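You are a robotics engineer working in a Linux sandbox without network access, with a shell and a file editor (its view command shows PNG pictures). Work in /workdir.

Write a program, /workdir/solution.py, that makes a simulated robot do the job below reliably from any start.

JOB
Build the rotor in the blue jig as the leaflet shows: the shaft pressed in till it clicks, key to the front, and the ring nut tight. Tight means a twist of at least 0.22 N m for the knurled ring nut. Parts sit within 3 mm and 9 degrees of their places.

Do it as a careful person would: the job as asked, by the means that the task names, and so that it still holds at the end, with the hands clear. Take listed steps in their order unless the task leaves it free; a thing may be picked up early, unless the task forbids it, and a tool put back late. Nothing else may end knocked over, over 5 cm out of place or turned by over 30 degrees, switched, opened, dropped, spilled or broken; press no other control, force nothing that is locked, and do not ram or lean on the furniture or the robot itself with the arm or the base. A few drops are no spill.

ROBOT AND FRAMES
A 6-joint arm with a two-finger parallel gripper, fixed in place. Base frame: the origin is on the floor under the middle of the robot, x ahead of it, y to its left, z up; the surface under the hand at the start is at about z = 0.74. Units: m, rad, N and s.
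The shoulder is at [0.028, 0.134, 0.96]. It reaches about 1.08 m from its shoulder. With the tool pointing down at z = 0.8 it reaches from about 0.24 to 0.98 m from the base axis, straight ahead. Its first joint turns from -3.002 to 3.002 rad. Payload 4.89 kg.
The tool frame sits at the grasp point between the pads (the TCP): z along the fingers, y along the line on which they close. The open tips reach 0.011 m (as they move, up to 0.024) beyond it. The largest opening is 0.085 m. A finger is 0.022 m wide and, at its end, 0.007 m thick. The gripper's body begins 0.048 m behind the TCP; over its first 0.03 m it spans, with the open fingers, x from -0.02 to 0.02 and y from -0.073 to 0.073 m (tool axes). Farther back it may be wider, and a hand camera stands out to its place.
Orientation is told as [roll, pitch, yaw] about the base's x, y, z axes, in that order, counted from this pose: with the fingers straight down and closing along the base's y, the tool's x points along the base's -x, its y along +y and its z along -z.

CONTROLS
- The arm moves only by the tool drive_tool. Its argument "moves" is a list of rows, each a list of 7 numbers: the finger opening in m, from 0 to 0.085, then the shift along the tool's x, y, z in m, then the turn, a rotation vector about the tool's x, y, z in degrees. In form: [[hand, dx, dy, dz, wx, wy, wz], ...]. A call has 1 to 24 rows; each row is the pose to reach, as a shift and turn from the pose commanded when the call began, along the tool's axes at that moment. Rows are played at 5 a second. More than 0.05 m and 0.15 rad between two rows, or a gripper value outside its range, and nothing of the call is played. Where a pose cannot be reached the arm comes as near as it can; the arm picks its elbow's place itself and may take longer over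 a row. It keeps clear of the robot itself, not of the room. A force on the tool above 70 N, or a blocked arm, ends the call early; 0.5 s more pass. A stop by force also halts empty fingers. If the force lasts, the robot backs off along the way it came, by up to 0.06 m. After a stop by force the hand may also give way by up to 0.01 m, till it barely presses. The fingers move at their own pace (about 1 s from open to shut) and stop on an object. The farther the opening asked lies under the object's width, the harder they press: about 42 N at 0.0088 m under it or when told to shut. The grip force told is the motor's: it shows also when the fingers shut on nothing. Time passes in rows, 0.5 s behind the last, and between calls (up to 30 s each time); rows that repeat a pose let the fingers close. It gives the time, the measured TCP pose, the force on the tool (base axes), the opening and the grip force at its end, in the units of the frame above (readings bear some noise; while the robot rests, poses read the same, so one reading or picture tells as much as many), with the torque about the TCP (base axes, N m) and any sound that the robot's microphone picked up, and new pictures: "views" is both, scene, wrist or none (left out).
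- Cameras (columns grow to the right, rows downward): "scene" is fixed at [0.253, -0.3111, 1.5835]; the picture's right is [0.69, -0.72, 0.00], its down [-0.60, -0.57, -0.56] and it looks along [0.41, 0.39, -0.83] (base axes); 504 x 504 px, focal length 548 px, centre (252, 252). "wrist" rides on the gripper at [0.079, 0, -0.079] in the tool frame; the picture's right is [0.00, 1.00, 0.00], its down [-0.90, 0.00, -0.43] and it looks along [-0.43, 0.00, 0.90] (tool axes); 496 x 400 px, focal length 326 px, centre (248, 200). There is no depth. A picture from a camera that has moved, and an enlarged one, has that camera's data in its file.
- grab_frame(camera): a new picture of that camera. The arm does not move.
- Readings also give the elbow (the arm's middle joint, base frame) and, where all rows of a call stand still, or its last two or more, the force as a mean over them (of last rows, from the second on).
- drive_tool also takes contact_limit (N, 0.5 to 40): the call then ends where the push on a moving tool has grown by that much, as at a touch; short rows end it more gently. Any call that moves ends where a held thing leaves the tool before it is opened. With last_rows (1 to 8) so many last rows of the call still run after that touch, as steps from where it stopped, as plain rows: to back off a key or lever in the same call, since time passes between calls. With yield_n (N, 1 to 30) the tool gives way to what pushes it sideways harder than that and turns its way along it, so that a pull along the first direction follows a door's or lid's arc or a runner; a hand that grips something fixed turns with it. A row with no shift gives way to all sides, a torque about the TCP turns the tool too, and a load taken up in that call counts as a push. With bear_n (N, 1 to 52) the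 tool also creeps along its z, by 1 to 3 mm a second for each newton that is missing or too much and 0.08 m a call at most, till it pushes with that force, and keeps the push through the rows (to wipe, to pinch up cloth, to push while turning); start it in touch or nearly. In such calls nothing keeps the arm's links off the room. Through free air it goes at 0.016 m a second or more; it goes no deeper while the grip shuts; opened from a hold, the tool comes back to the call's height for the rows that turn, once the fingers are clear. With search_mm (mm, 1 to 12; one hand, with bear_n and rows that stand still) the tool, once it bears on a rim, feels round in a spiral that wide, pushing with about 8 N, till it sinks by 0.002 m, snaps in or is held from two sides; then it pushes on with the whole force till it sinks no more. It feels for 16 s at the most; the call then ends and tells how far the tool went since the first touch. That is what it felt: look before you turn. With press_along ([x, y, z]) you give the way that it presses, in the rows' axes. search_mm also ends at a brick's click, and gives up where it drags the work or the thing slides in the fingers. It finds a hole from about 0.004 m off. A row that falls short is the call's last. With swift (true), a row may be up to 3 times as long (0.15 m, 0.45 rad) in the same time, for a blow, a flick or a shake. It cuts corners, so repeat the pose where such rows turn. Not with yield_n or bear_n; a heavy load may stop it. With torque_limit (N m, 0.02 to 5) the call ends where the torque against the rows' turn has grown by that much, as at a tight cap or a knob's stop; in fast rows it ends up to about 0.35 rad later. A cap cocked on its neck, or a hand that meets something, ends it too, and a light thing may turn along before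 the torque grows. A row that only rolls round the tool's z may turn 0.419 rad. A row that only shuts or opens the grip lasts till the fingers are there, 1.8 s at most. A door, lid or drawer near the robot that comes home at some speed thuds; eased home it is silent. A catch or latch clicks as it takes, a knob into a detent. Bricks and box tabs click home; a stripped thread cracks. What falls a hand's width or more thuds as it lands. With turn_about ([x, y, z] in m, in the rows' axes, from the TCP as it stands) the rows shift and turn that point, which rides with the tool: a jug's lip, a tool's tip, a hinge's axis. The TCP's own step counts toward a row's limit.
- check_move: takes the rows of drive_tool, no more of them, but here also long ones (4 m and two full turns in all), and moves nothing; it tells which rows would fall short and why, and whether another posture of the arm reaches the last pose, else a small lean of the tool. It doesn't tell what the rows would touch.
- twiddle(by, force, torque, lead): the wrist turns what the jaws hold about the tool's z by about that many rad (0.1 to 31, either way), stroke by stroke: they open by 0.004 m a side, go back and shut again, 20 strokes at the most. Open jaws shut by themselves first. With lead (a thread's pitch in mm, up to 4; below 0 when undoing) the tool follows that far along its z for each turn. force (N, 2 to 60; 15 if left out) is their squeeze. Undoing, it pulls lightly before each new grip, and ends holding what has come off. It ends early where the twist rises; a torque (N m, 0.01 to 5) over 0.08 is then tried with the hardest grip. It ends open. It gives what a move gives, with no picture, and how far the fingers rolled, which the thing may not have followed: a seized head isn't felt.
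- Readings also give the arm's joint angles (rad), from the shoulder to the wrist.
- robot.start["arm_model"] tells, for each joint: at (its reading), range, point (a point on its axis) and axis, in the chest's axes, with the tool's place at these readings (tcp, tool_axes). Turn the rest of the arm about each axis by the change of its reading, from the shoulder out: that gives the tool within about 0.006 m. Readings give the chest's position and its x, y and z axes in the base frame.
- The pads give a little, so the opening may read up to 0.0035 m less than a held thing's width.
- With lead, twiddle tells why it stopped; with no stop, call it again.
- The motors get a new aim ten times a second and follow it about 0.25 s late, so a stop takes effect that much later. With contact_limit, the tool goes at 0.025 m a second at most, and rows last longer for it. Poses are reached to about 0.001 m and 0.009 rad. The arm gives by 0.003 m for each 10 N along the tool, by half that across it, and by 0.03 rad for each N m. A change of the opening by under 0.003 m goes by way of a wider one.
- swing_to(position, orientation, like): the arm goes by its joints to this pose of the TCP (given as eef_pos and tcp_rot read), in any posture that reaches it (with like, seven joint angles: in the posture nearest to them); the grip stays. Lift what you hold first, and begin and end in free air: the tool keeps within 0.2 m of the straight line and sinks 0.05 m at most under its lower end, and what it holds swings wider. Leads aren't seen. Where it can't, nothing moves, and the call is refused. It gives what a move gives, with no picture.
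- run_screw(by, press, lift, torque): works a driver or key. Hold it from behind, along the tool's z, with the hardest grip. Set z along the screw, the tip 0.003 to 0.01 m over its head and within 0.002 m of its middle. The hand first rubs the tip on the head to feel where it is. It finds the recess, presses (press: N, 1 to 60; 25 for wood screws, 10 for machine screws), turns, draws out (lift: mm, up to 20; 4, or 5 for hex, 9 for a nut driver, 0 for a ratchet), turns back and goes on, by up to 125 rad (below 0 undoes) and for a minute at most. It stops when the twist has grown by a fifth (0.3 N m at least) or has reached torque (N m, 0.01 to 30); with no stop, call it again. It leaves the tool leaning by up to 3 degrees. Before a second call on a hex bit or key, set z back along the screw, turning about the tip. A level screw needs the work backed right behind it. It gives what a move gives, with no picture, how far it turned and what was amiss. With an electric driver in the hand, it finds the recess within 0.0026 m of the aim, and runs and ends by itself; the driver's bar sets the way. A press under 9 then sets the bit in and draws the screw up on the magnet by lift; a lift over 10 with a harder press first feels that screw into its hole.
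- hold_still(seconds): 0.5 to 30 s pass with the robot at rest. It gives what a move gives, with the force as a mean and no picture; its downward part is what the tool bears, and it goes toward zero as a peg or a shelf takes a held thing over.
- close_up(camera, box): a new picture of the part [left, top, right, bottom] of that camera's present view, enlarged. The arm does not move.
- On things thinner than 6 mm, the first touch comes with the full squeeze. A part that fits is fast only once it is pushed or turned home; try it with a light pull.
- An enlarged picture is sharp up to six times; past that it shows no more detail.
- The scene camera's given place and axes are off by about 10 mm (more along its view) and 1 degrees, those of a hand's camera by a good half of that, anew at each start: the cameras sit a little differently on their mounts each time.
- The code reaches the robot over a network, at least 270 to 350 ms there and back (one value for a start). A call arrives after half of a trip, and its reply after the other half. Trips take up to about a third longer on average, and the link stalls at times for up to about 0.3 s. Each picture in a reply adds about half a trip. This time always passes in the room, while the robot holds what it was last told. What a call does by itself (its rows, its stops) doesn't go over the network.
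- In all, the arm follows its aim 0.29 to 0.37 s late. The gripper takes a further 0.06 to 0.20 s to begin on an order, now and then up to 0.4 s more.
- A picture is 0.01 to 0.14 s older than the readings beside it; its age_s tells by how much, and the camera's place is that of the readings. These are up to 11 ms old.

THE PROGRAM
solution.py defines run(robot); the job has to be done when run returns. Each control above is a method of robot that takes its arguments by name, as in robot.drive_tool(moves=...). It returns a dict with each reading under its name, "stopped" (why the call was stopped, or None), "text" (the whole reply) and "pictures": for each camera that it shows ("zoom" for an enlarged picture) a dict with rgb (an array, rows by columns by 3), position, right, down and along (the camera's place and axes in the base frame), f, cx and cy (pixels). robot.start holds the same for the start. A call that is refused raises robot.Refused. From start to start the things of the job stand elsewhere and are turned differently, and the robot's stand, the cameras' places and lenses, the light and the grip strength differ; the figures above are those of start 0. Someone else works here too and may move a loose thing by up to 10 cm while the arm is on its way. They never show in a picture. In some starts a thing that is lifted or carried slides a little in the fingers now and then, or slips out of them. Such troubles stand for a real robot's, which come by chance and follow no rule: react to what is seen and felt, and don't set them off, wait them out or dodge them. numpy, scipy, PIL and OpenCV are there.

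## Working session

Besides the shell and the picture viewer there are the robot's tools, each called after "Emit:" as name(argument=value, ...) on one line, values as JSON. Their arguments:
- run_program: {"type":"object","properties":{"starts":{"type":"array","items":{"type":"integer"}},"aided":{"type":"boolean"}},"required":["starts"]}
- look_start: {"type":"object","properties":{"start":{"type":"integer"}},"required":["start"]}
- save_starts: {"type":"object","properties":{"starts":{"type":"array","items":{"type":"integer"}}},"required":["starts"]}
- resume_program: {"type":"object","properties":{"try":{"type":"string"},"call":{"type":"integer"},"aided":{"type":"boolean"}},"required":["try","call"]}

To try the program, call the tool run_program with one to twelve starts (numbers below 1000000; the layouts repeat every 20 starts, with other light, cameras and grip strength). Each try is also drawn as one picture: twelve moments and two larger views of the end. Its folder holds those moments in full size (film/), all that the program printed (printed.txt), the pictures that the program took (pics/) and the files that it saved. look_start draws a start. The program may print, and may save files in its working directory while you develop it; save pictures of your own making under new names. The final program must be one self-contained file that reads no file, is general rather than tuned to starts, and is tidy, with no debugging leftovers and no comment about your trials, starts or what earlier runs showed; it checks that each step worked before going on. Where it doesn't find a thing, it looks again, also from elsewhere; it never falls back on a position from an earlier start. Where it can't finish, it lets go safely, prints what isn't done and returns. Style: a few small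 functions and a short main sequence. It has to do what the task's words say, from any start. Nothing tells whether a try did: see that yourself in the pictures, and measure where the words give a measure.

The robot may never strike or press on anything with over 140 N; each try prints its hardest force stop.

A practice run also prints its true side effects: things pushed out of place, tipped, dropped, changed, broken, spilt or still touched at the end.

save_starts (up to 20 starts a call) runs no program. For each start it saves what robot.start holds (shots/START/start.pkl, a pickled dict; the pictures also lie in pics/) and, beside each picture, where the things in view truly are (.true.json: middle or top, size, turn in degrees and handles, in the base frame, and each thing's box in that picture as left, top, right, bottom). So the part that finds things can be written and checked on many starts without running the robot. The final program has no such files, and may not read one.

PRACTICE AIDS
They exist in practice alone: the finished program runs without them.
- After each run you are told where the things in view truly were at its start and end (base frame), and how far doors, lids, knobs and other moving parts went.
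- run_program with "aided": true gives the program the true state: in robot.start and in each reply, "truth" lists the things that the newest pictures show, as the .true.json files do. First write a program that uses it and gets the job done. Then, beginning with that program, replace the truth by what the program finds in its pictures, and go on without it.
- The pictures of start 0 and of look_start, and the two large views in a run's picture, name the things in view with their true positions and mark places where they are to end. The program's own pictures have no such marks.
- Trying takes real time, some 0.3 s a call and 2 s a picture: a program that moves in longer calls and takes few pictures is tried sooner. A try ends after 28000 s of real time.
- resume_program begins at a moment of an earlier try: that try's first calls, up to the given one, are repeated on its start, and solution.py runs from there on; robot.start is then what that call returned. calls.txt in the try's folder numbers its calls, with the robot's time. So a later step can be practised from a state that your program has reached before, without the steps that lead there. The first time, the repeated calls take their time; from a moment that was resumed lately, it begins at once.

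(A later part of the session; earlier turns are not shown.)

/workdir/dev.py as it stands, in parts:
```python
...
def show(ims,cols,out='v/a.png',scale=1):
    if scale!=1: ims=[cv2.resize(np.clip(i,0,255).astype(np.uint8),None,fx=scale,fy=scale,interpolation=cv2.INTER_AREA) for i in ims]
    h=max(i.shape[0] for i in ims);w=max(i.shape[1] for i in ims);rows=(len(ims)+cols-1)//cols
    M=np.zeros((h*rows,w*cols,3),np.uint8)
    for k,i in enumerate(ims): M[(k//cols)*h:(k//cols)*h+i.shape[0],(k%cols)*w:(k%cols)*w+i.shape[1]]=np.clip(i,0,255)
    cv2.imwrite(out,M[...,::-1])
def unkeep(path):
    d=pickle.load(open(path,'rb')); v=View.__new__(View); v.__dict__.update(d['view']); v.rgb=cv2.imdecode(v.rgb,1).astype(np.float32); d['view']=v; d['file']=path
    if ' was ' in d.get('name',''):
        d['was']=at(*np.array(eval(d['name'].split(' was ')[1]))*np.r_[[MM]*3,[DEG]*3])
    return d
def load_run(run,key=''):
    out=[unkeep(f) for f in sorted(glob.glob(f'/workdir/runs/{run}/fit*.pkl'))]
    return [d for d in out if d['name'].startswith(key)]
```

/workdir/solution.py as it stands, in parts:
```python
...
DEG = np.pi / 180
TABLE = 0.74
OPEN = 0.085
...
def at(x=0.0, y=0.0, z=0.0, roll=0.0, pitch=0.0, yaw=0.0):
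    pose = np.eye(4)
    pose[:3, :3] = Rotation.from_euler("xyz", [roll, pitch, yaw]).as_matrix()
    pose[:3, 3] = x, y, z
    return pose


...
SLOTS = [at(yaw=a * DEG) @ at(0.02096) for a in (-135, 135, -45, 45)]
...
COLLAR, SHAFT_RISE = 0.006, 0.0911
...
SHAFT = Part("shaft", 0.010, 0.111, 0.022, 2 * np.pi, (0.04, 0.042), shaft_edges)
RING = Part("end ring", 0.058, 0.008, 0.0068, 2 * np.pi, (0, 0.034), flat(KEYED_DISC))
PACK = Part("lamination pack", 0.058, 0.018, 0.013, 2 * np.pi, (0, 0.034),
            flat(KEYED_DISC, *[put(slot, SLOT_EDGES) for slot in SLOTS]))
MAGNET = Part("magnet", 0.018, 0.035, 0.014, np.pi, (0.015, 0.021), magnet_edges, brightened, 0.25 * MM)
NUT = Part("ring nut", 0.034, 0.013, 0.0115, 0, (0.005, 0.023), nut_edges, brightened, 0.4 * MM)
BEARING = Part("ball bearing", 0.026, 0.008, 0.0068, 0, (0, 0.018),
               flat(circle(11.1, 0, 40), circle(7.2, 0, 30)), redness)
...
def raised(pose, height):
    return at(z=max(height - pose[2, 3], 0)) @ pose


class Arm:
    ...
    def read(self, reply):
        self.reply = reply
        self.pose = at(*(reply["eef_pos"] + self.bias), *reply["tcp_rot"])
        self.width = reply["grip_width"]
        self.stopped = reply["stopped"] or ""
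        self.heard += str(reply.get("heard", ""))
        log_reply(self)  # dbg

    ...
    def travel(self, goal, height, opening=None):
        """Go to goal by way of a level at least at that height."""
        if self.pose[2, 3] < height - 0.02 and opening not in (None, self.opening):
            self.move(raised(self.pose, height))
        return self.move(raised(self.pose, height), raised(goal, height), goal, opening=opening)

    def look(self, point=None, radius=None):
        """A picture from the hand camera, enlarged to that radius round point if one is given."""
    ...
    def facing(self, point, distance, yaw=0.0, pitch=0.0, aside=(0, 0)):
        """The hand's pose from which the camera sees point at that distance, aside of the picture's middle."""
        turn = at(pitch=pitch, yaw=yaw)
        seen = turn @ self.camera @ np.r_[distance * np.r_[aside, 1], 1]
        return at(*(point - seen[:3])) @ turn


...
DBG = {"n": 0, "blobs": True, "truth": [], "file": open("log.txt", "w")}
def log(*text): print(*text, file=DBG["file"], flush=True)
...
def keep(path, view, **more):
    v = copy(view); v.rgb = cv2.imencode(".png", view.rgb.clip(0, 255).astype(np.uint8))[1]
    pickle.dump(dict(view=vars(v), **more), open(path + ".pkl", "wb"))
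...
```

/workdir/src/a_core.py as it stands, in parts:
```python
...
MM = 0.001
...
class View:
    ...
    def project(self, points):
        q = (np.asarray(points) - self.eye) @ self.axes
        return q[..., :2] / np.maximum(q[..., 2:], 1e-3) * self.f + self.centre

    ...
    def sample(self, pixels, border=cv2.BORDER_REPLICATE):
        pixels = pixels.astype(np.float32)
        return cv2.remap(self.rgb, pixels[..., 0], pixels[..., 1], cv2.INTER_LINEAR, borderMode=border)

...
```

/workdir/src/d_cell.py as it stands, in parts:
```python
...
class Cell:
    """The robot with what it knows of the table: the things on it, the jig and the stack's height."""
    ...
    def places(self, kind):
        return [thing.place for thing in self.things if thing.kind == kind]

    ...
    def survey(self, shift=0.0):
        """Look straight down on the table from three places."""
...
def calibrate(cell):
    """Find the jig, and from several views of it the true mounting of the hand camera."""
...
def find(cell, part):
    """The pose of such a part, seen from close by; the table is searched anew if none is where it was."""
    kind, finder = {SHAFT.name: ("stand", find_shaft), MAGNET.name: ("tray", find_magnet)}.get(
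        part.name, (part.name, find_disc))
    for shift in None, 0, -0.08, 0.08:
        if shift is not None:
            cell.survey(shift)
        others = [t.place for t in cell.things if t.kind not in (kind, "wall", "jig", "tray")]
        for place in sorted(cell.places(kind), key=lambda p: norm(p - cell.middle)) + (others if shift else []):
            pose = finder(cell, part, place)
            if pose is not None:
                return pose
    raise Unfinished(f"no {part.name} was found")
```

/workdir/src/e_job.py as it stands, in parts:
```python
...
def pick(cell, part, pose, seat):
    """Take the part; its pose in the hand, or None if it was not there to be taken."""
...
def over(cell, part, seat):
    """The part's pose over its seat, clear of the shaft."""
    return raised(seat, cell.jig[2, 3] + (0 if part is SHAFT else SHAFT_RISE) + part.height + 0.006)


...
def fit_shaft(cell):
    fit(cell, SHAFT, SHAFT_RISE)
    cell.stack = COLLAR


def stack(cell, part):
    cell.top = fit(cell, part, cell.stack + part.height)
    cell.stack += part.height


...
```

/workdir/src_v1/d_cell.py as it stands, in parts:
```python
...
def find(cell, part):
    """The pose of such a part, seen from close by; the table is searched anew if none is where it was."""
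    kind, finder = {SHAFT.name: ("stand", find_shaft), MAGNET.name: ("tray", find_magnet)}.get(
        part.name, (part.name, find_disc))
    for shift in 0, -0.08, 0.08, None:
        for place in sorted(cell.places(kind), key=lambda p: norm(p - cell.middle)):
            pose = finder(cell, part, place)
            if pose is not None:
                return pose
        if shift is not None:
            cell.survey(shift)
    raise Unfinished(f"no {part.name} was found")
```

View /workdir/v/a.png

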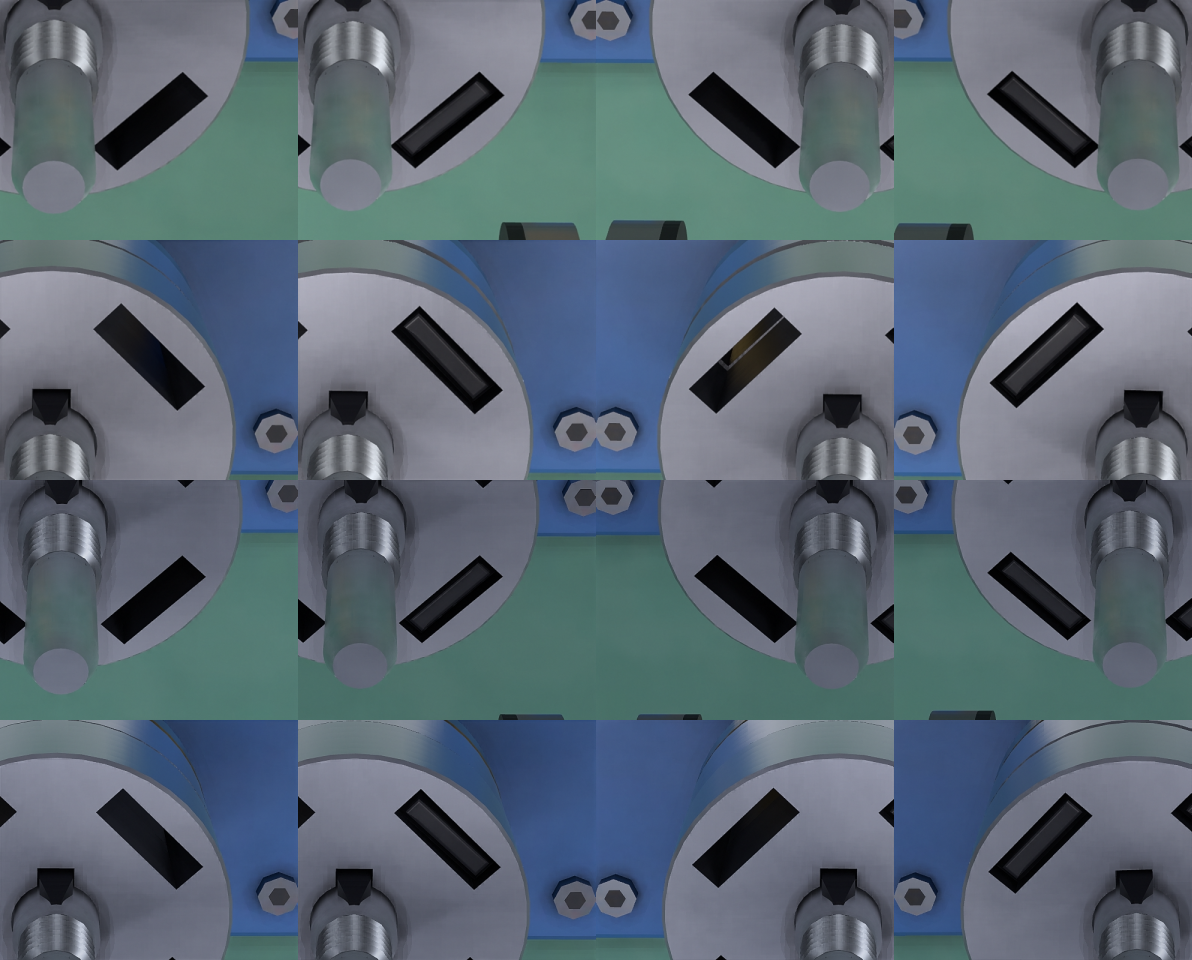

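```bash
cd /workdir; cat > t27.py <<'E'
from dev import *
np.set_printoptions(precision=0,suppress=True,linewidth=200)
for r in ('010_start5','010_start6','010_start7','010_start8'):
    for k,d in enumerate(load_run(r,'slot')):
        v=d['view']; rim=d['pose']
        xs=np.arange(-2.6,2.61,0.4)
        g=np.array([[rim@(x*MM,y*MM,-0.0,1) for x in xs] for y in range(-6,7,2)])[...,:3]
        p=v.sample(v.project(g)).mean(2)
        g2=np.array([[rim@(x*MM,y*MM,-0.001,1) for x in (-0.5,0,0.5)] for y in range(-6,7,2)])[...,:3]
        c=v.sample(v.project(g2)).mean((1,2))
        side=np.maximum(p[:,:4].min(1),p[:,-4:].min(1))
        print(r,k,'%.2f'%d['share'],np.median(p,axis=0),'ridge',np.sort(c-side)[[0,1,3]], 'ratio %.2f'%np.sort((c+3)/(side+3))[1])
E
python3 t27.py
```

```text
010_start5 0 1.00 [ 3.  4.  4.  5.  5.  6.  7.  7.  7.  8.  9.  9. 10. 10.] ridge [-5. -3. -2.] ratio 0.75
010_start5 1 1.00 [ 5. 13. 52. 47. 51. 51. 52. 52. 35. 15.  2.  2.  3.  3.] ridge [43. 46. 47.] ratio 6.20
010_start5 2 1.00 [ 4.  5.  4.  5.  5.  6.  7.  9. 13. 16. 16. 17. 18. 17.] ridge [-11. -11. -10.] ratio 0.45
010_start5 3 1.00 [ 6. 21. 56. 46. 49. 49. 50. 49. 32. 13.  2.  4.  9.  9.] ridge [41. 41. 43.] ratio 5.62
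010_start5 4 1.00 [25. 25. 22. 18. 18. 17. 17. 16. 16. 15. 15. 15. 13. 12.] ridge [-6. -3. -2.] ratio 0.83
010_start5 5 1.00 [14.  5.  8.  7. 30. 47. 49. 48. 48. 48. 58. 38.  6.  4.] ridge [42. 42. 43.] ratio 6.38
010_start5 6 1.00 [28. 28. 27. 27. 28. 28. 28. 26. 24. 87. 25. 24. 25. 17.] ridge [-10.  -5.  -1.] ratio 0.89
010_start5 7 1.00 [ 7.  3.  9.  9. 32. 56. 58. 59. 59. 61. 70. 16.  7.  5.] ridge [52. 52. 56.] ratio 7.85
010_start6 0 1.00 [ 5.  6.  6.  6.  7.  9.  9. 10.  9. 10. 11. 13. 13. 12.] ridge [-5. -4. -2.] ratio 0.68
010_start6 1 1.00 [ 5.  6. 16. 59. 48. 50. 51. 50. 50. 30. 11.  1.  3.  4.] ridge [44. 44. 45.] ratio 6.08
010_start6 2 0.91 [ 5.  5.  5.  5.  6.  7.  9. 10. 12. 14. 15. 15. 16. 15.] ridge [-10.  -8.  -7.] ratio 0.54
010_start6 3 0.91 [ 4.  7. 22. 50. 42. 44. 44. 44. 42. 26.  9.  3.  6.  7.] ridge [37. 39. 40.] ratio 6.21
010_start6 4 1.00 [24. 23. 22. 20. 20. 19. 19. 18. 18. 19. 18. 18. 19. 18.] ridge [-4. -4. -1.] ratio 0.79
010_start6 5 1.00 [11.  9.  4. 22. 38. 40. 40. 41. 43. 56. 27.  7.  3.  1.] ridge [35. 36. 38.] ratio 5.90
010_start6 6 1.00 [18. 18. 15. 14. 15. 14. 13. 14. 10. 10.  8.  9.  9.  7.] ridge [-5. -4. -0.] ratio 0.71
010_start6 7 1.00 [ 6.  3.  6.  8. 30. 48. 48. 49. 49. 50. 48. 11.  5.  3.] ridge [44. 44. 45.] ratio 7.67
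010_start7 0 1.00 [4. 4. 3. 3. 4. 5. 6. 6. 6. 7. 8. 8. 8. 9.] ridge [-4. -3. -3.] ratio 0.67
010_start7 1 1.00 [ 4.  8. 31. 34. 37. 39. 40. 39. 33. 19.  1.  2.  2.  3.] ridge [34. 34. 34.] ratio 5.45
010_start7 2 1.00 [ 3.  3.  3.  3.  3.  5.  6.  6.  9. 10. 11. 11. 11. 11.] ridge [-7. -7. -6.] ratio 0.47
010_start7 3 1.00 [ 4. 13. 44. 37. 39. 39. 40. 39. 24.  8.  1.  4.  6.  7.] ridge [35. 35. 36.] ratio 5.86
010_start7 4 1.00 [28. 28. 27. 25. 24. 23. 23. 23. 23. 22. 21. 21. 22. 21.] ridge [-8. -4. -2.] ratio 0.84
010_start7 5 1.00 [10.  4.  6.  5. 26. 40. 43. 43. 43. 43. 46. 21.  5.  3.] ridge [35. 37. 39.] ratio 6.57
010_start7 6 1.00 [16. 16. 15. 13. 14. 13. 14. 12. 12. 10.  9.  9.  8.  7.] ridge [-5. -3. -1.] ratio 0.75
010_start7 7 1.00 [ 6.  3.  7.  5. 26. 39. 40. 41. 41. 41. 46.  8.  5.  4.] ridge [36. 36. 37.] ratio 6.26
010_start8 0 1.00 [ 6.  6.  6.  7.  8.  8. 11. 10. 11. 11. 12. 13. 12. 13.] ridge [-6. -4. -2.] ratio 0.75
010_start8 1 1.00 [ 7.  8.  9.  8. 10. 11. 12. 11. 13. 13. 14. 15. 15. 15.] ridge [-5. -4. -1.] ratio 0.77
010_start8 2 0.00 [49. 49. 39. 41. 41. 43. 42. 39. 38. 37. 37. 42. 39. 38.] ridge [-7. -2.  0.] ratio 0.96
010_start8 3 1.00 [ 6. 10. 33. 48. 52. 54. 55. 55. 50. 30. 11.  2.  4.  3.] ridge [46. 48. 49.] ratio 5.83
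010_start8 4 1.00 [ 6.  7.  7.  7.  9. 10. 12. 13. 15. 18. 19. 18. 20. 18.] ridge [-10.  -9.  -7.] ratio 0.57
010_start8 5 1.00 [ 9. 26. 48. 65. 62. 64. 65. 65. 61. 38. 16.  5. 13. 13.] ridge [54. 54. 55.] ratio 5.47
010_start8 6 1.00 [38. 37. 35. 32. 32. 33. 32. 32. 30. 29. 28. 17. 13. 12.] ridge [-13.  -8.  -2.] ratio 0.68
010_start8 7 1.00 [42. 41. 38. 36. 36. 36. 38. 35. 30. 29. 18. 14. 15. 12.] ridge [-16. -13.  -4.] ratio 0.60
010_start8 8 1.00 [28. 22. 22. 21. 18. 14. 12.  8.  7.  7.  6.  6.  7. 28.] ridge [-12. -12. -11.] ratio 0.44
010_start8 9 1.00 [34. 34. 33. 30. 30. 31. 31. 31. 33. 30. 29. 31. 12. 10.] ridge [-9. -5. -1.] ratio 0.68
010_start8 10 1.00 [26. 22. 22. 21. 18. 14. 11.  9.  8.  7.  7.  7.  7. 22.] ridge [-12. -12. -11.] ratio 0.48
```

```bash
cd /workdir; cat > t28.py <<'E'
from dev import *
d=unkeep('runs/010_start8/survey05_1.pkl')
for t in d['truth']: print(t)
s=pickle.load(open('shots/8/start.pkl','rb'))
print(s['arm_model'])
ims=[unkeep(f'runs/010_start8/survey05_{k}.pkl')['view'].rgb for k in range(3)]
show(ims,3)
E
python3 t28.py; ls runs/010_start8 | head -5; ls runs/010_start8/pics | wc -l; du -sh runs/010_start8
```

```text
{'name': 'end ring', 'centre': [0.521, 0.301, 0.744], 'size': [0.058, 0.058, 0.008], 'yaw': -98.0, 'tilt': 0, 'foot_top_z': [0.74, 0.748]}
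{'name': 'lamination pack', 'centre': [0.58, 0.09, 0.801], 'size': [0.058, 0.058, 0.018], 'yaw': -89.0, 'tilt': 0, 'foot_top_z': [0.792, 0.81]}
{'name': 'lamination pack', 'centre': [0.58, 0.09, 0.819], 'size': [0.058, 0.058, 0.018], 'yaw': -90.0, 'tilt': 0, 'foot_top_z': [0.81, 0.828]}
{'name': 'end ring', 'centre': [0.58, 0.09, 0.788], 'size': [0.058, 0.058, 0.008], 'yaw': -89.0, 'tilt': 0, 'foot_top_z': [0.784, 0.792]}
{'name': 'magnet block', 'centre': [0.596, -0.06, 0.742], 'size': [0.005, 0.018, 0.035], 'yaw': 33.0, 'tilt': 90, 'foot_top_z': [0.74, 0.745]}
{'name': 'magnet block', 'centre': [0.595, 0.075, 0.81], 'size': [0.005, 0.018, 0.035], 'yaw': -44.0, 'tilt': 0, 'foot_top_z': [0.792, 0.827]}
{'name': 'magnet block', 'centre': [0.595, 0.105, 0.81], 'size': [0.005, 0.018, 0.035], 'yaw': -134.0, 'tilt': 0, 'foot_top_z': [0.792, 0.827]}
{'name': 'magnet block', 'centre': [0.646, 0.068, 0.742], 'size': [0.005, 0.018, 0.035], 'yaw': -8.0, 'tilt': 90, 'foot_top_z': [0.74, 0.745]}
{'name': 'ball bearing', 'centre': [0.744, -0.17, 0.744], 'size': [0.026, 0.026, 0.008], 'yaw': 4.0, 'tilt': 0, 'foot_top_z': [0.74, 0.748]}
{'name': 'rotor shaft', 'centre': [0.58, 0.09, 0.814], 'size': [0.024, 0.024, 0.111], 'yaw': -90.0, 'tilt': 0, 'foot_top_z': [0.758, 0.869]}
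{'name': 'knurled ring nut', 'centre': [0.411, -0.046, 0.746], 'size': [0.034, 0.034, 0.013], 'yaw': 61.0, 'tilt': 0, 'foot_top_z': [0.74, 0.753]}
{'name': 'leaflet', 'centre': [0.857, 0.133, 0.873], 'size': [0.42, 0.193, 0.265], 'yaw': -103.0, 'tilt': 0, 'foot_top_z': [0.74, 1.005]}
{'at': [-0.89186, 0.23824, 0.0, 1.63799, 1.87623, 1.5708, -0.89186], 'range': [[-2.96706, 2.96706], [-1.65806, 1.95477], [0.0, 0.0], [0.03491, 2.86234], [-1.15192, 4.76475], [-2.96706, 2.96706], [-3.05433, 3.05433]], 'point': [[0.06, 0.0, 0.0], [0.1674, 0.0867, 0.0], [0.1674, 0.0867, 0.0], [0.1284, -0.0736, 0.413], [0.3632, -0.3646, 0.2951], [0.462, -0.2849, 0.2951], [0.5248, -0.3627, 0.1952]], 'axis': [[0.0, 0.0, 1.0], [0.7783, 0.6279, 0.0], [0.0, 0.0, 0.0], [0.7783, 0.6279, 0.0], [-0.7783, -0.6279, 0.0], [-0.6279, 0.7783, -0.0001], [0.0, 0.0, -1.0]], 'slides': [False, False, False, False, False, False, False], 'tcp': [0.5248, -0.3627, 0.0531], 'tool_axes': [[-1.0, 0.0, 0.0], [0.0, 1.0, 0.0], [0.0, 0.0, -1.0]]}
calls.txt
film
film.png
fit001.pkl
fit002.pkl
216
47M	runs/010_start8
```

View /workdir/v/a.png

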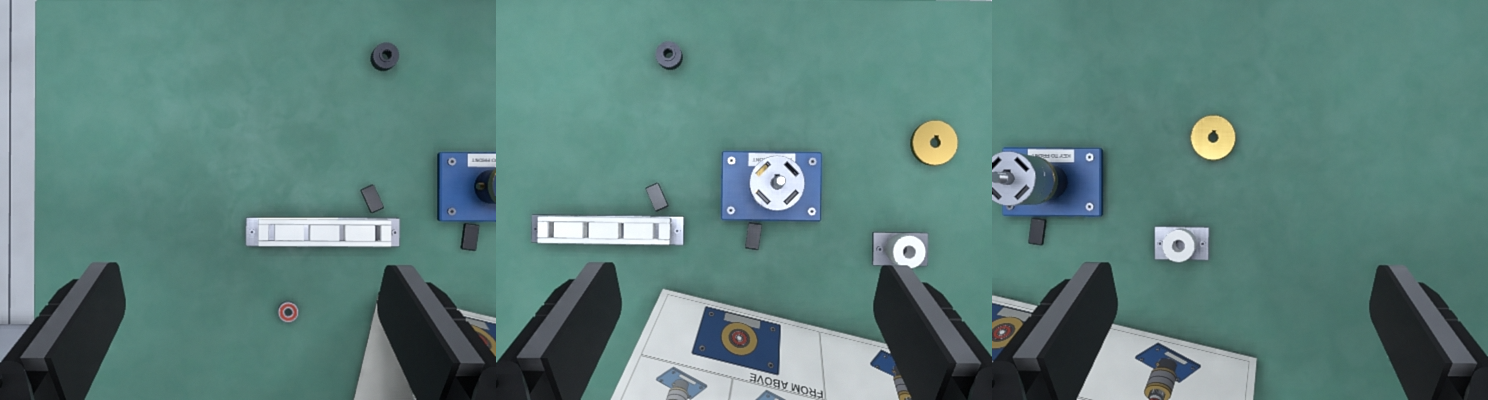

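```bash
cd /workdir; cp -r src src_v3; mkdir -p harness; cat > harness/inject.py <<'E'


import random
class Dropper:
    """Practice only: opens the fingers in mid-carry."""
    def __init__(self, robot):
        self.robot, self.armed, self.rng = robot, False, random.Random(int(abs(float(np.sum(robot.start["pictures"]["wrist"]["rgb"], dtype=np.int64)))))
    def __getattr__(self, name):
        return getattr(self.robot, name)
    def drive_tool(self, moves, **kw):
        if self.armed and len(moves) > 5 and moves[0][0] == 0 and "contact_limit" not in kw and moves[1][3] < -0.01:
            self.armed = False
            k = self.rng.randint(2, len(moves) - 1)
            rows = [list(r) for r in moves[:k + 4]]
            for r in rows[k:]:
                r[0] = self.width + 0.012
            reply = dict(self.robot.drive_tool(moves=rows))
            reply["stopped"] = "the held thing left the tool (INJECTED at row %d of %d)" % (k, len(moves))
            return reply
        reply = self.robot.drive_tool(moves=moves, **kw)
        self.width = reply["grip_width"]
        return reply
E
cat > harness/collect.py <<'E'


def run(robot):
    robot = Dropper(robot)
    cell = Cell(robot)
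    arm = cell.arm
    calibrate(cell)
    DBG["blobs"] = False
    def drop(part, seat):
        try:
            pose = find(cell, part)
            before = {tuple(t["centre"]) for v in cell.survey() for t in v.truth}
            robot.armed = True
            held = pick(cell, part, pose, seat)
            if held is None: return
            goal = over(cell, part, seat) @ inv(held)
            arm.travel(goal, goal[2, 3] + 0.01)
        except Slipped:
            pass
        except Unfinished:
            return
        robot.armed = False
        where = arm.pose[:3, 3].copy()
        arm.taken_at = None
        robot.hold_still(seconds=2)
        views = cell.survey()
        new = {tuple(t["centre"]): t for v in views for t in v.truth if all(norm(np.subtract(t["centre"], b)) > 0.0015 for b in before)}
        log("DROP", part.name, "at", where.round(3).tolist(), "jig", cell.middle.round(3).tolist(), "survey", DBG["s"], list(new.values()))
        print("DROP", part.name, [(np.round(np.array(t["centre"]) - np.r_[cell.middle, TABLE], 3).tolist(), t["tilt"]) for t in new.values()])
        for k, t in enumerate(new.values()):
            goal = arm.facing(np.r_[t["centre"][:2], TABLE], 0.30, pitch=25 * DEG)
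            if t["centre"][0] < cell.middle[0] + 0.11:
                arm.travel(goal, goal[2, 3], OPEN)
                v = arm.look(np.array(t["centre"]), 0.075 if part is SHAFT else 0.05)
                keep(f"drop{DBG['s']:02d}_{k}", v, truth=t, part=part.name, where=where)
        cell.things = [t for t in cell.things if all(norm(t.place - n[:2]) > 0.012 or t.kind in ("jig", "tray", "stand") for n in new)]
    J = cell.jig
    if robot.rng.random() < 0.5:
        drop(SHAFT, J @ at(z=SHAFT_RISE))
        for part in RING, PACK, NUT, BEARING, PACK, RING, RING, PACK, NUT, BEARING:
            drop(part, J @ at(z=0.02))
    else:
        fit_shaft(cell); stack(cell, RING); stack(cell, PACK); stack(cell, PACK)
        for slot in SLOTS:
            drop(MAGNET, J @ at(z=0.049) @ slot)
        for part in RING, NUT, BEARING, NUT, BEARING:
            drop(part, J @ at(z=0.06))
    arm.travel(raised(arm.pose, 1.05), 1.05, OPEN)
E
sed -i 's/        in_slot(cell, slot) if DBG.get("empty") else None  # dbg\n//' src/e_job.py
python3 - <<'E'
import re
p='/workdir/src/d_cell.py'; s=open(p).read()
s=s.replace('''        others = [t.place for t in cell.things if t.kind not in (kind, "wall", "jig", "tray")]
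        for place in sorted(cell.places(kind), key=lambda p: norm(p - cell.middle)) + (others if shift else []):''','''        for place in sorted(cell.places(kind), key=lambda p: norm(p - cell.middle)):''')
open(p,'w').write(s)
E
cat src/*.py harness/inject.py harness/collect.py > solution.py; python3 -m py_compile solution.py
```

```text
(no output)
```

Emit:
run_program(starts=[9,10,11,12,13,14,15,16], aided=true)

```text
start 9: the program ran to its end; ended at 600 s after 274 calls; force stops 0; side effects: ring nut was dropped, not set down; rotor pack was dropped, not set down; end ring was dropped, not set down; picture: runs/011_start9/film.png
truly, at the start (base frame, m): end ring middle [0.611, 0.18, 0.744], turned -46.0 degrees; lamination pack middle [0.441, -0.082, 0.749], turned -160.0 degrees; lamination pack middle [0.851, 0.327, 0.749], turned 175.0 degrees; end ring middle [0.48, 0.034, 0.744], turned 175.0 degrees; magnet block middle [0.69, -0.158, 0.761], turned -90.0 degrees; magnet block middle [0.69, -0.203, 0.761], turned -90.0 degrees; magnet block middle [0.69, -0.248, 0.761], turned -90.0 degrees; magnet block middle [0.69, -0.293, 0.761], turned -90.0 degrees; ball bearing middle [0.573, -0.115, 0.744], turned 41.0 degrees; rotor shaft middle [0.71, 0.16, 0.803], turned -50.0 degrees; knurled ring nut middle [0.614, -0.248, 0.746], turned 129.0 degrees
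truly, at the end (base frame, m): end ring middle [0.626, 0.067, 0.751], turned -83.0 degrees; lamination pack middle [0.476, -0.102, 0.749], turned -145.0 degrees; end ring middle [0.529, 0.024, 0.744], turned -152.0 degrees; magnet block middle [0.69, -0.158, 0.761], turned -90.0 degrees; magnet block middle [0.69, -0.203, 0.761], turned -90.0 degrees; magnet block middle [0.69, -0.248, 0.761], turned -90.0 degrees; magnet block middle [0.69, -0.293, 0.761], turned -90.0 degrees; ball bearing middle [0.6, -0.062, 0.754], turned -83.0 degrees; rotor shaft middle [0.71, 0.16, 0.803], turned -58.0 degrees; knurled ring nut middle [0.604, -0.16, 0.757], turned 73.0 degrees; leaflet middle [0.91, 0.033, 0.873], turned -93.0 degrees
DROP shaft []
DROP end ring [([-0.106, 0.033, 0.004], 0)]
DROP lamination pack [([-0.194, -0.079, 0.009], 0)]
DROP ring nut [([-0.013, -0.161, 0.006], 0)]
DROP ball bearing [([-0.047, -0.082, 0.004], 0)]
DROP lamination pack [([-0.16, -0.086, 0.009], 0)]
DROP end ring [([-0.102, 0.035, 0.004], 0)]
DROP end ring [([-0.005, 0.078, 0.011], 14)]
DROP lamination pack [([-0.155, -0.091, 0.009], 0)]
DROP ring nut [([-0.027, -0.149, 0.017], 90)]
DROP ball bearing [([-0.031, -0.051, 0.014], 0)]

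start 10: the program ran to its end; ended at 557 s after 275 calls; force stops 0; side effects: rotor pack was dropped, not set down; ring nut was dropped, not set down; end ring was dropped, not set down; picture: runs/011_start10/film.png
truly, at the start (base frame, m): end ring middle [0.682, 0.244, 0.744], turned 146.0 degrees; lamination pack middle [0.589, 0.214, 0.749], turned -166.0 degrees; lamination pack middle [0.687, 0.469, 0.749], turned -150.0 degrees; end ring middle [0.642, -0.013, 0.744], turned 53.0 degrees; magnet block middle [0.79, -0.058, 0.761], turned -90.0 degrees; magnet block middle [0.79, -0.103, 0.761], turned -90.0 degrees; magnet block middle [0.79, -0.148, 0.761], turned -90.0 degrees; magnet block middle [0.79, -0.193, 0.761], turned -90.0 degrees; ball bearing middle [0.857, -0.317, 0.744], turned -75.0 degrees; rotor shaft middle [0.81, 0.26, 0.803], turned -50.0 degrees; knurled ring nut middle [0.582, -0.138, 0.746], turned 59.0 degrees
truly, at the end (base frame, m): end ring middle [0.677, 0.237, 0.744], turned 150.0 degrees; lamination pack middle [0.567, 0.214, 0.749], turned -159.0 degrees; lamination pack middle [0.687, 0.469, 0.749], turned -150.0 degrees; end ring middle [0.68, 0.055, 0.753], turned -5.0 degrees; magnet block middle [0.79, -0.058, 0.761], turned -90.0 degrees; magnet block middle [0.79, -0.103, 0.761], turned -90.0 degrees; magnet block middle [0.79, -0.148, 0.761], turned -90.0 degrees; magnet block middle [0.79, -0.193, 0.761], turned -90.0 degrees; ball bearing middle [0.829, -0.24, 0.744], turned -102.0 degrees; rotor shaft middle [0.827, 0.192, 0.758], turned 19.0 degrees; knurled ring nut middle [0.627, -0.059, 0.757], turned -68.0 degrees; leaflet middle [0.981, 0.028, 0.873], turned -85.0 degrees
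DROP shaft [([0.096, 0.102, 0.018], 105)]
DROP end ring [([-0.084, -0.085, 0.004], 0)]
DROP lamination pack [([-0.207, 0.182, 0.009], 0)]
DROP ring nut [([-0.104, -0.149, 0.017], 90)]
DROP ball bearing [([0.112, -0.378, 0.004], 0)]
DROP lamination pack [([-0.166, 0.123, 0.009], 0)]
DROP end ring [([-0.051, -0.035, 0.013], 18)]
DROP end ring [([-0.054, 0.147, 0.004], 0)]
DROP lamination pack [([-0.164, 0.124, 0.009], 0)]
DROP ball bearing [([0.098, -0.33, 0.004], 0)]

start 11: the program ran to its end; ended at 604 s after 285 calls; force stops 0; side effects: rotor bearing on the floor; end ring was dropped, not set down; rotor pack was dropped, not set down; ring nut was dropped, not set down; picture: runs/011_start11/film.png
truly, at the start (base frame, m): end ring middle [0.651, 0.16, 0.744], turned -92.0 degrees; lamination pack middle [0.518, 0.049, 0.749], turned -68.0 degrees; lamination pack middle [0.524, 0.306, 0.749], turned -54.0 degrees; end ring middle [0.569, -0.154, 0.744], turned -134.0 degrees; magnet block middle [0.74, -0.157, 0.761], turned -90.0 degrees; magnet block middle [0.74, -0.202, 0.761], turned -90.0 degrees; magnet block middle [0.74, -0.247, 0.761], turned -90.0 degrees; magnet block middle [0.74, -0.292, 0.761], turned -90.0 degrees; ball bearing middle [0.754, -0.458, 0.744], turned 15.0 degrees; rotor shaft middle [0.76, 0.16, 0.803], turned -50.0 degrees; knurled ring nut middle [0.667, -0.191, 0.746], turned 45.0 degrees
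truly, at the end (base frame, m): end ring middle [0.651, 0.16, 0.744], turned -92.0 degrees; lamination pack middle [0.618, 0.007, 0.755], turned -68.0 degrees; lamination pack middle [0.622, 0.127, 0.754], turned -29.0 degrees; end ring middle [0.529, -0.103, 0.744], turned -35.0 degrees; magnet block middle [0.74, -0.157, 0.761], turned -90.0 degrees; magnet block middle [0.74, -0.202, 0.761], turned -90.0 degrees; magnet block middle [0.74, -0.247, 0.761], turned -90.0 degrees; magnet block middle [0.74, -0.29, 0.761], turned -90.0 degrees; rotor shaft middle [0.551, 0.024, 0.749], turned -18.0 degrees; knurled ring nut middle [0.67, -0.161, 0.746], turned 43.0 degrees; leaflet middle [0.996, 0.097, 0.873], turned -87.0 degrees
DROP shaft [([-0.128, 0.034, 0.009], 95)]
DROP end ring []
DROP lamination pack [([-0.061, 0.017, 0.015], 13)]
DROP ring nut [([-0.008, -0.158, 0.006], 0)]
DROP ball bearing [([0.061, -0.28, 0.021], 10), ([-0.849, -0.205, -0.727], 90)]
DROP lamination pack [([-0.057, 0.137, 0.014], 169)]
DROP end ring [([-0.149, -0.094, 0.004], 180)]
DROP end ring []
DROP ring nut [([-0.009, -0.151, 0.006], 0)]

start 12: the program ran to its end; ended at 597 s after 271 calls; force stops 0; side effects: end ring was dropped, not set down; ring nut was dropped, not set down; rotor pack was dropped, not set down; end ring was dropped, not set down; picture: runs/011_start12/film.png
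truly, at the start (base frame, m): end ring middle [0.405, 0.06, 0.744], turned 0.0 degrees; lamination pack middle [0.702, -0.14, 0.749], turned -162.0 degrees; lamination pack middle [0.714, 0.183, 0.749], turned -18.0 degrees; end ring middle [0.415, -0.171, 0.744], turned -53.0 degrees; magnet block middle [0.64, -0.257, 0.761], turned -90.0 degrees; magnet block middle [0.64, -0.302, 0.761], turned -90.0 degrees; magnet block middle [0.64, -0.347, 0.761], turned -90.0 degrees; magnet block middle [0.64, -0.392, 0.761], turned -90.0 degrees; ball bearing middle [0.434, -0.471, 0.744], turned -82.0 degrees; rotor shaft middle [0.66, 0.06, 0.803], turned -50.0 degrees; knurled ring nut middle [0.384, -0.335, 0.746], turned 147.0 degrees
truly, at the end (base frame, m): end ring middle [0.525, -0.047, 0.752], turned 16.0 degrees; lamination pack middle [0.709, -0.215, 0.749], turned -152.0 degrees; lamination pack middle [0.714, 0.183, 0.749], turned -18.0 degrees; end ring middle [0.58, -0.112, 0.782], turned -93.0 degrees; magnet block middle [0.64, -0.257, 0.761], turned -90.0 degrees; magnet block middle [0.64, -0.302, 0.761], turned -90.0 degrees; magnet block middle [0.64, -0.347, 0.761], turned -90.0 degrees; magnet block middle [0.64, -0.392, 0.761], turned -90.0 degrees; ball bearing middle [0.491, -0.38, 0.744], turned 1.0 degrees; rotor shaft middle [0.692, -0.081, 0.749], turned -26.0 degrees; knurled ring nut middle [0.48, -0.208, 0.746], turned 19.0 degrees; leaflet middle [0.87, -0.14, 0.873], turned -86.0 degrees
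DROP shaft [([0.125, -0.033, 0.009], 0), ([0.111, 0.029, 0.009], 95)]
DROP end ring [([-0.089, -0.031, 0.004], 0)]
DROP ring nut [([-0.133, -0.135, 0.006], 0)]
DROP ball bearing [([-0.09, -0.27, 0.004], 180)]
DROP lamination pack [([0.152, -0.123, 0.009], 0)]
DROP end ring [([-0.001, -0.002, 0.042], 0)]
DROP end ring [([-0.056, 0.063, 0.012], 15)]
DROP lamination pack [([0.128, -0.105, 0.009], 0)]
DROP ring nut [([-0.101, -0.098, 0.006], 0)]

start 13: the program ran to its end; ended at 623 s after 288 calls; force stops 0; side effects: none; picture: runs/011_start13/film.png
truly, at the start (base frame, m): end ring middle [0.496, 0.107, 0.744], turned 2.0 degrees; lamination pack middle [0.565, -0.037, 0.749], turned 111.0 degrees; lamination pack middle [0.869, 0.311, 0.749], turned 27.0 degrees; end ring middle [0.542, -0.149, 0.744], turned 50.0 degrees; magnet block middle [0.74, -0.108, 0.761], turned -90.0 degrees; magnet block middle [0.74, -0.153, 0.761], turned -90.0 degrees; magnet block middle [0.74, -0.198, 0.761], turned -90.0 degrees; magnet block middle [0.74, -0.243, 0.761], turned -90.0 degrees; ball bearing middle [0.551, -0.247, 0.744], turned 102.0 degrees; rotor shaft middle [0.76, 0.21, 0.803], turned -50.0 degrees; knurled ring nut middle [0.68, -0.087, 0.746], turned 100.0 degrees
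truly, at the end (base frame, m): end ring middle [0.68, 0.04, 0.788], turned -88.0 degrees; lamination pack middle [0.68, 0.04, 0.801], turned -90.0 degrees; lamination pack middle [0.68, 0.04, 0.819], turned -90.0 degrees; end ring middle [0.57, -0.127, 0.744], turned -56.0 degrees; magnet block middle [0.714, -0.15, 0.757], turned -177.0 degrees; magnet block middle [0.666, 0.055, 0.81], turned -47.0 degrees; magnet block middle [0.566, -0.261, 0.746], turned -43.0 degrees; magnet block middle [0.781, -0.216, 0.749], turned -97.0 degrees; ball bearing middle [0.551, -0.247, 0.744], turned 101.0 degrees; rotor shaft middle [0.68, 0.04, 0.814], turned -90.0 degrees; knurled ring nut middle [0.671, -0.036, 0.752], turned -131.0 degrees; leaflet middle [0.971, -0.086, 0.873], turned -93.0 degrees
DROP magnet [([0.101, -0.256, 0.009], 90)]
DROP magnet [([-0.114, -0.301, 0.006], 90)]
DROP magnet [([-0.014, 0.015, 0.07], 0)]
DROP magnet [([0.034, -0.19, 0.017], 180)]
DROP end ring [([-0.11, -0.167, 0.004], 180)]
DROP ring nut [([-0.009, -0.076, 0.012], 153)]

start 14: the program ran to its end; ended at 557 s after 268 calls; force stops 0; side effects: rotor pack was dropped, not set down; ring nut was dropped, not set down; end ring was dropped, not set down; picture: runs/011_start14/film.png
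truly, at the start (base frame, m): end ring middle [0.56, 0.025, 0.744], turned 37.0 degrees; lamination pack middle [0.736, 0.313, 0.749], turned 146.0 degrees; lamination pack middle [0.739, 0.166, 0.749], turned 80.0 degrees; end ring middle [0.65, -0.147, 0.744], turned -124.0 degrees; magnet block middle [0.79, -0.157, 0.761], turned -90.0 degrees; magnet block middle [0.79, -0.202, 0.761], turned -90.0 degrees; magnet block middle [0.79, -0.247, 0.761], turned -90.0 degrees; magnet block middle [0.79, -0.292, 0.761], turned -90.0 degrees; ball bearing middle [0.681, -0.41, 0.744], turned -138.0 degrees; rotor shaft middle [0.81, 0.16, 0.803], turned -50.0 degrees; knurled ring nut middle [0.668, -0.247, 0.746], turned -96.0 degrees
truly, at the end (base frame, m): end ring middle [0.73, -0.01, 0.832], turned -92.0 degrees; lamination pack middle [0.736, 0.313, 0.749], turned 146.0 degrees; lamination pack middle [0.735, 0.222, 0.749], turned -24.0 degrees; end ring middle [0.663, -0.118, 0.744], turned 84.0 degrees; magnet block middle [0.79, -0.157, 0.761], turned -90.0 degrees; magnet block middle [0.79, -0.202, 0.761], turned -90.0 degrees; magnet block middle [0.79, -0.247, 0.761], turned -90.0 degrees; magnet block middle [0.79, -0.292, 0.761], turned -90.0 degrees; ball bearing middle [0.681, -0.41, 0.744], turned -138.0 degrees; rotor shaft middle [0.73, -0.01, 0.814], turned -92.0 degrees; knurled ring nut middle [0.686, -0.186, 0.746], turned -118.0 degrees; leaflet middle [1.014, -0.127, 0.873], turned -97.0 degrees
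DROP shaft [([0.0, -0.001, 0.075], 0)]
DROP end ring [([-0.07, -0.109, 0.004], 180)]
DROP lamination pack [([0.004, 0.102, 0.009], 0)]
DROP ring nut [([-0.049, -0.193, 0.006], 0)]
DROP lamination pack [([0.014, 0.231, 0.009], 0)]
DROP end ring [([-0.067, -0.109, 0.004], 180)]
DROP end ring [([0.0, -0.001, 0.094], 13)]
DROP lamination pack [([0.0, -0.001, 0.092], 8), ([0.005, 0.231, 0.009], 0)]
DROP ring nut [([-0.044, -0.177, 0.006], 0)]

start 15: the program ran to its end; ended at 529 s after 261 calls; force stops 0; side effects: rotor pack was dropped, not set down; ring nut was dropped, not set down; end ring was dropped, not set down; picture: runs/011_start15/film.png
truly, at the start (base frame, m): end ring middle [0.611, 0.111, 0.744], turned -7.0 degrees; lamination pack middle [0.763, 0.312, 0.749], turned 5.0 degrees; lamination pack middle [0.56, 0.281, 0.749], turned -11.0 degrees; end ring middle [0.705, -0.128, 0.744], turned 40.0 degrees; magnet block middle [0.79, -0.108, 0.761], turned -90.0 degrees; magnet block middle [0.79, -0.153, 0.761], turned -90.0 degrees; magnet block middle [0.79, -0.198, 0.761], turned -90.0 degrees; magnet block middle [0.79, -0.243, 0.761], turned -90.0 degrees; ball bearing middle [0.615, -0.198, 0.744], turned -93.0 degrees; rotor shaft middle [0.81, 0.21, 0.803], turned -50.0 degrees; knurled ring nut middle [0.606, -0.138, 0.746], turned 83.0 degrees
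truly, at the end (base frame, m): end ring middle [0.611, 0.111, 0.744], turned -7.0 degrees; lamination pack middle [0.833, 0.344, 0.749], turned -1.0 degrees; lamination pack middle [0.81, 0.009, 0.749], turned -149.0 degrees; end ring middle [0.724, -0.051, 0.749], turned 58.0 degrees; magnet block middle [0.79, -0.108, 0.761], turned -90.0 degrees; magnet block middle [0.79, -0.153, 0.761], turned -90.0 degrees; magnet block middle [0.79, -0.198, 0.761], turned -90.0 degrees; magnet block middle [0.79, -0.243, 0.761], turned -90.0 degrees; ball bearing middle [0.655, -0.112, 0.744], turned -44.0 degrees; rotor shaft middle [0.654, 0.12, 0.749], turned -8.0 degrees; knurled ring nut middle [0.68, -0.037, 0.757], turned 155.0 degrees; leaflet middle [1.01, 0.075, 0.873], turned -101.0 degrees
DROP shaft [([-0.077, 0.08, 0.009], 95)]
DROP end ring [([-0.01, -0.167, 0.004], 180)]
DROP ring nut [([-0.074, -0.115, 0.006], 0)]
DROP ball bearing [([-0.104, -0.205, 0.004], 0)]
DROP lamination pack [([-0.105, 0.147, 0.009], 0)]
DROP end ring [([-0.007, -0.091, 0.009], 170)]
DROP lamination pack [([0.079, -0.031, 0.009], 0)]
DROP ring nut [([-0.051, -0.077, 0.017], 90)]
DROP ball bearing [([-0.076, -0.152, 0.004], 0)]

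start 16: the program ran to its end; ended at 649 s after 296 calls; force stops 0; side effects: none; picture: runs/011_start16/film.png
truly, at the start (base frame, m): end ring middle [0.545, 0.064, 0.744], turned 20.0 degrees; lamination pack middle [0.589, 0.318, 0.749], turned 17.0 degrees; lamination pack middle [0.526, 0.196, 0.749], turned -88.0 degrees; end ring middle [0.61, -0.101, 0.744], turned -27.0 degrees; magnet block middle [0.74, -0.108, 0.761], turned -90.0 degrees; magnet block middle [0.74, -0.153, 0.761], turned -90.0 degrees; magnet block middle [0.74, -0.198, 0.761], turned -90.0 degrees; magnet block middle [0.74, -0.243, 0.761], turned -90.0 degrees; ball bearing middle [0.499, -0.168, 0.744], turned -115.0 degrees; rotor shaft middle [0.76, 0.21, 0.803], turned -50.0 degrees; knurled ring nut middle [0.607, -0.181, 0.746], turned 160.0 degrees
truly, at the end (base frame, m): end ring middle [0.68, 0.04, 0.788], turned -91.0 degrees; lamination pack middle [0.68, 0.04, 0.819], turned -90.0 degrees; lamination pack middle [0.68, 0.04, 0.801], turned -91.0 degrees; end ring middle [0.68, 0.04, 0.832], turned -88.0 degrees; magnet block middle [0.74, -0.108, 0.761], turned -90.0 degrees; magnet block middle [0.794, -0.143, 0.749], turned -103.0 degrees; magnet block middle [0.882, -0.191, 0.742], turned -49.0 degrees; magnet block middle [0.5, -0.154, 0.742], turned 125.0 degrees; ball bearing middle [0.53, -0.109, 0.744], turned -175.0 degrees; rotor shaft middle [0.68, 0.04, 0.814], turned -90.0 degrees; knurled ring nut middle [0.65, -0.043, 0.746], turned 0.0 degrees
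DROP magnet [([0.06, -0.285, 0.021], 11)]
DROP magnet [([-0.179, -0.194, 0.002], 90), ([-0.207, -0.212, 0.004], 0)]
DROP magnet [([0.203, -0.231, 0.002], 90)]
DROP magnet [([0.115, -0.183, 0.009], 90)]
DROP end ring [([0.001, 0.0, 0.092], 0)]
DROP ring nut [([-0.042, -0.133, 0.006], 0)]
DROP ball bearing [([-0.149, -0.153, 0.004], 0)]
DROP ring nut [([-0.029, -0.083, 0.006], 180)]
DROP ball bearing [([-0.149, -0.149, 0.004], 0)]
```

```bash
cd /workdir; cat > t29.py <<'E'
from dev import *
ims=[]
for f in sorted(glob.glob('runs/011_*/drop*.pkl')):
    d=unkeep(f); t=d['truth']
    if t['tilt'] in (0,180) and t['foot_top_z'][0]<0.7405 and 'magnet' not in t['name'] and not ('nut' in t['name'] and t['tilt']): continue
    im=np.ascontiguousarray(d['view'].rgb.clip(0,255).astype(np.uint8))
    cv2.putText(im,f"{f[14:].replace('.pkl','')} {t['tilt']}",(5,30),0,0.9,(255,255,0),2)
    ims.append(im)
print(len(ims))
show(ims,6,scale=0.5)
E
python3 t29.py; grep -h "left the" runs/011_*/log.txt | grep -v INJ | cut -c1-150
```

```text
28
```

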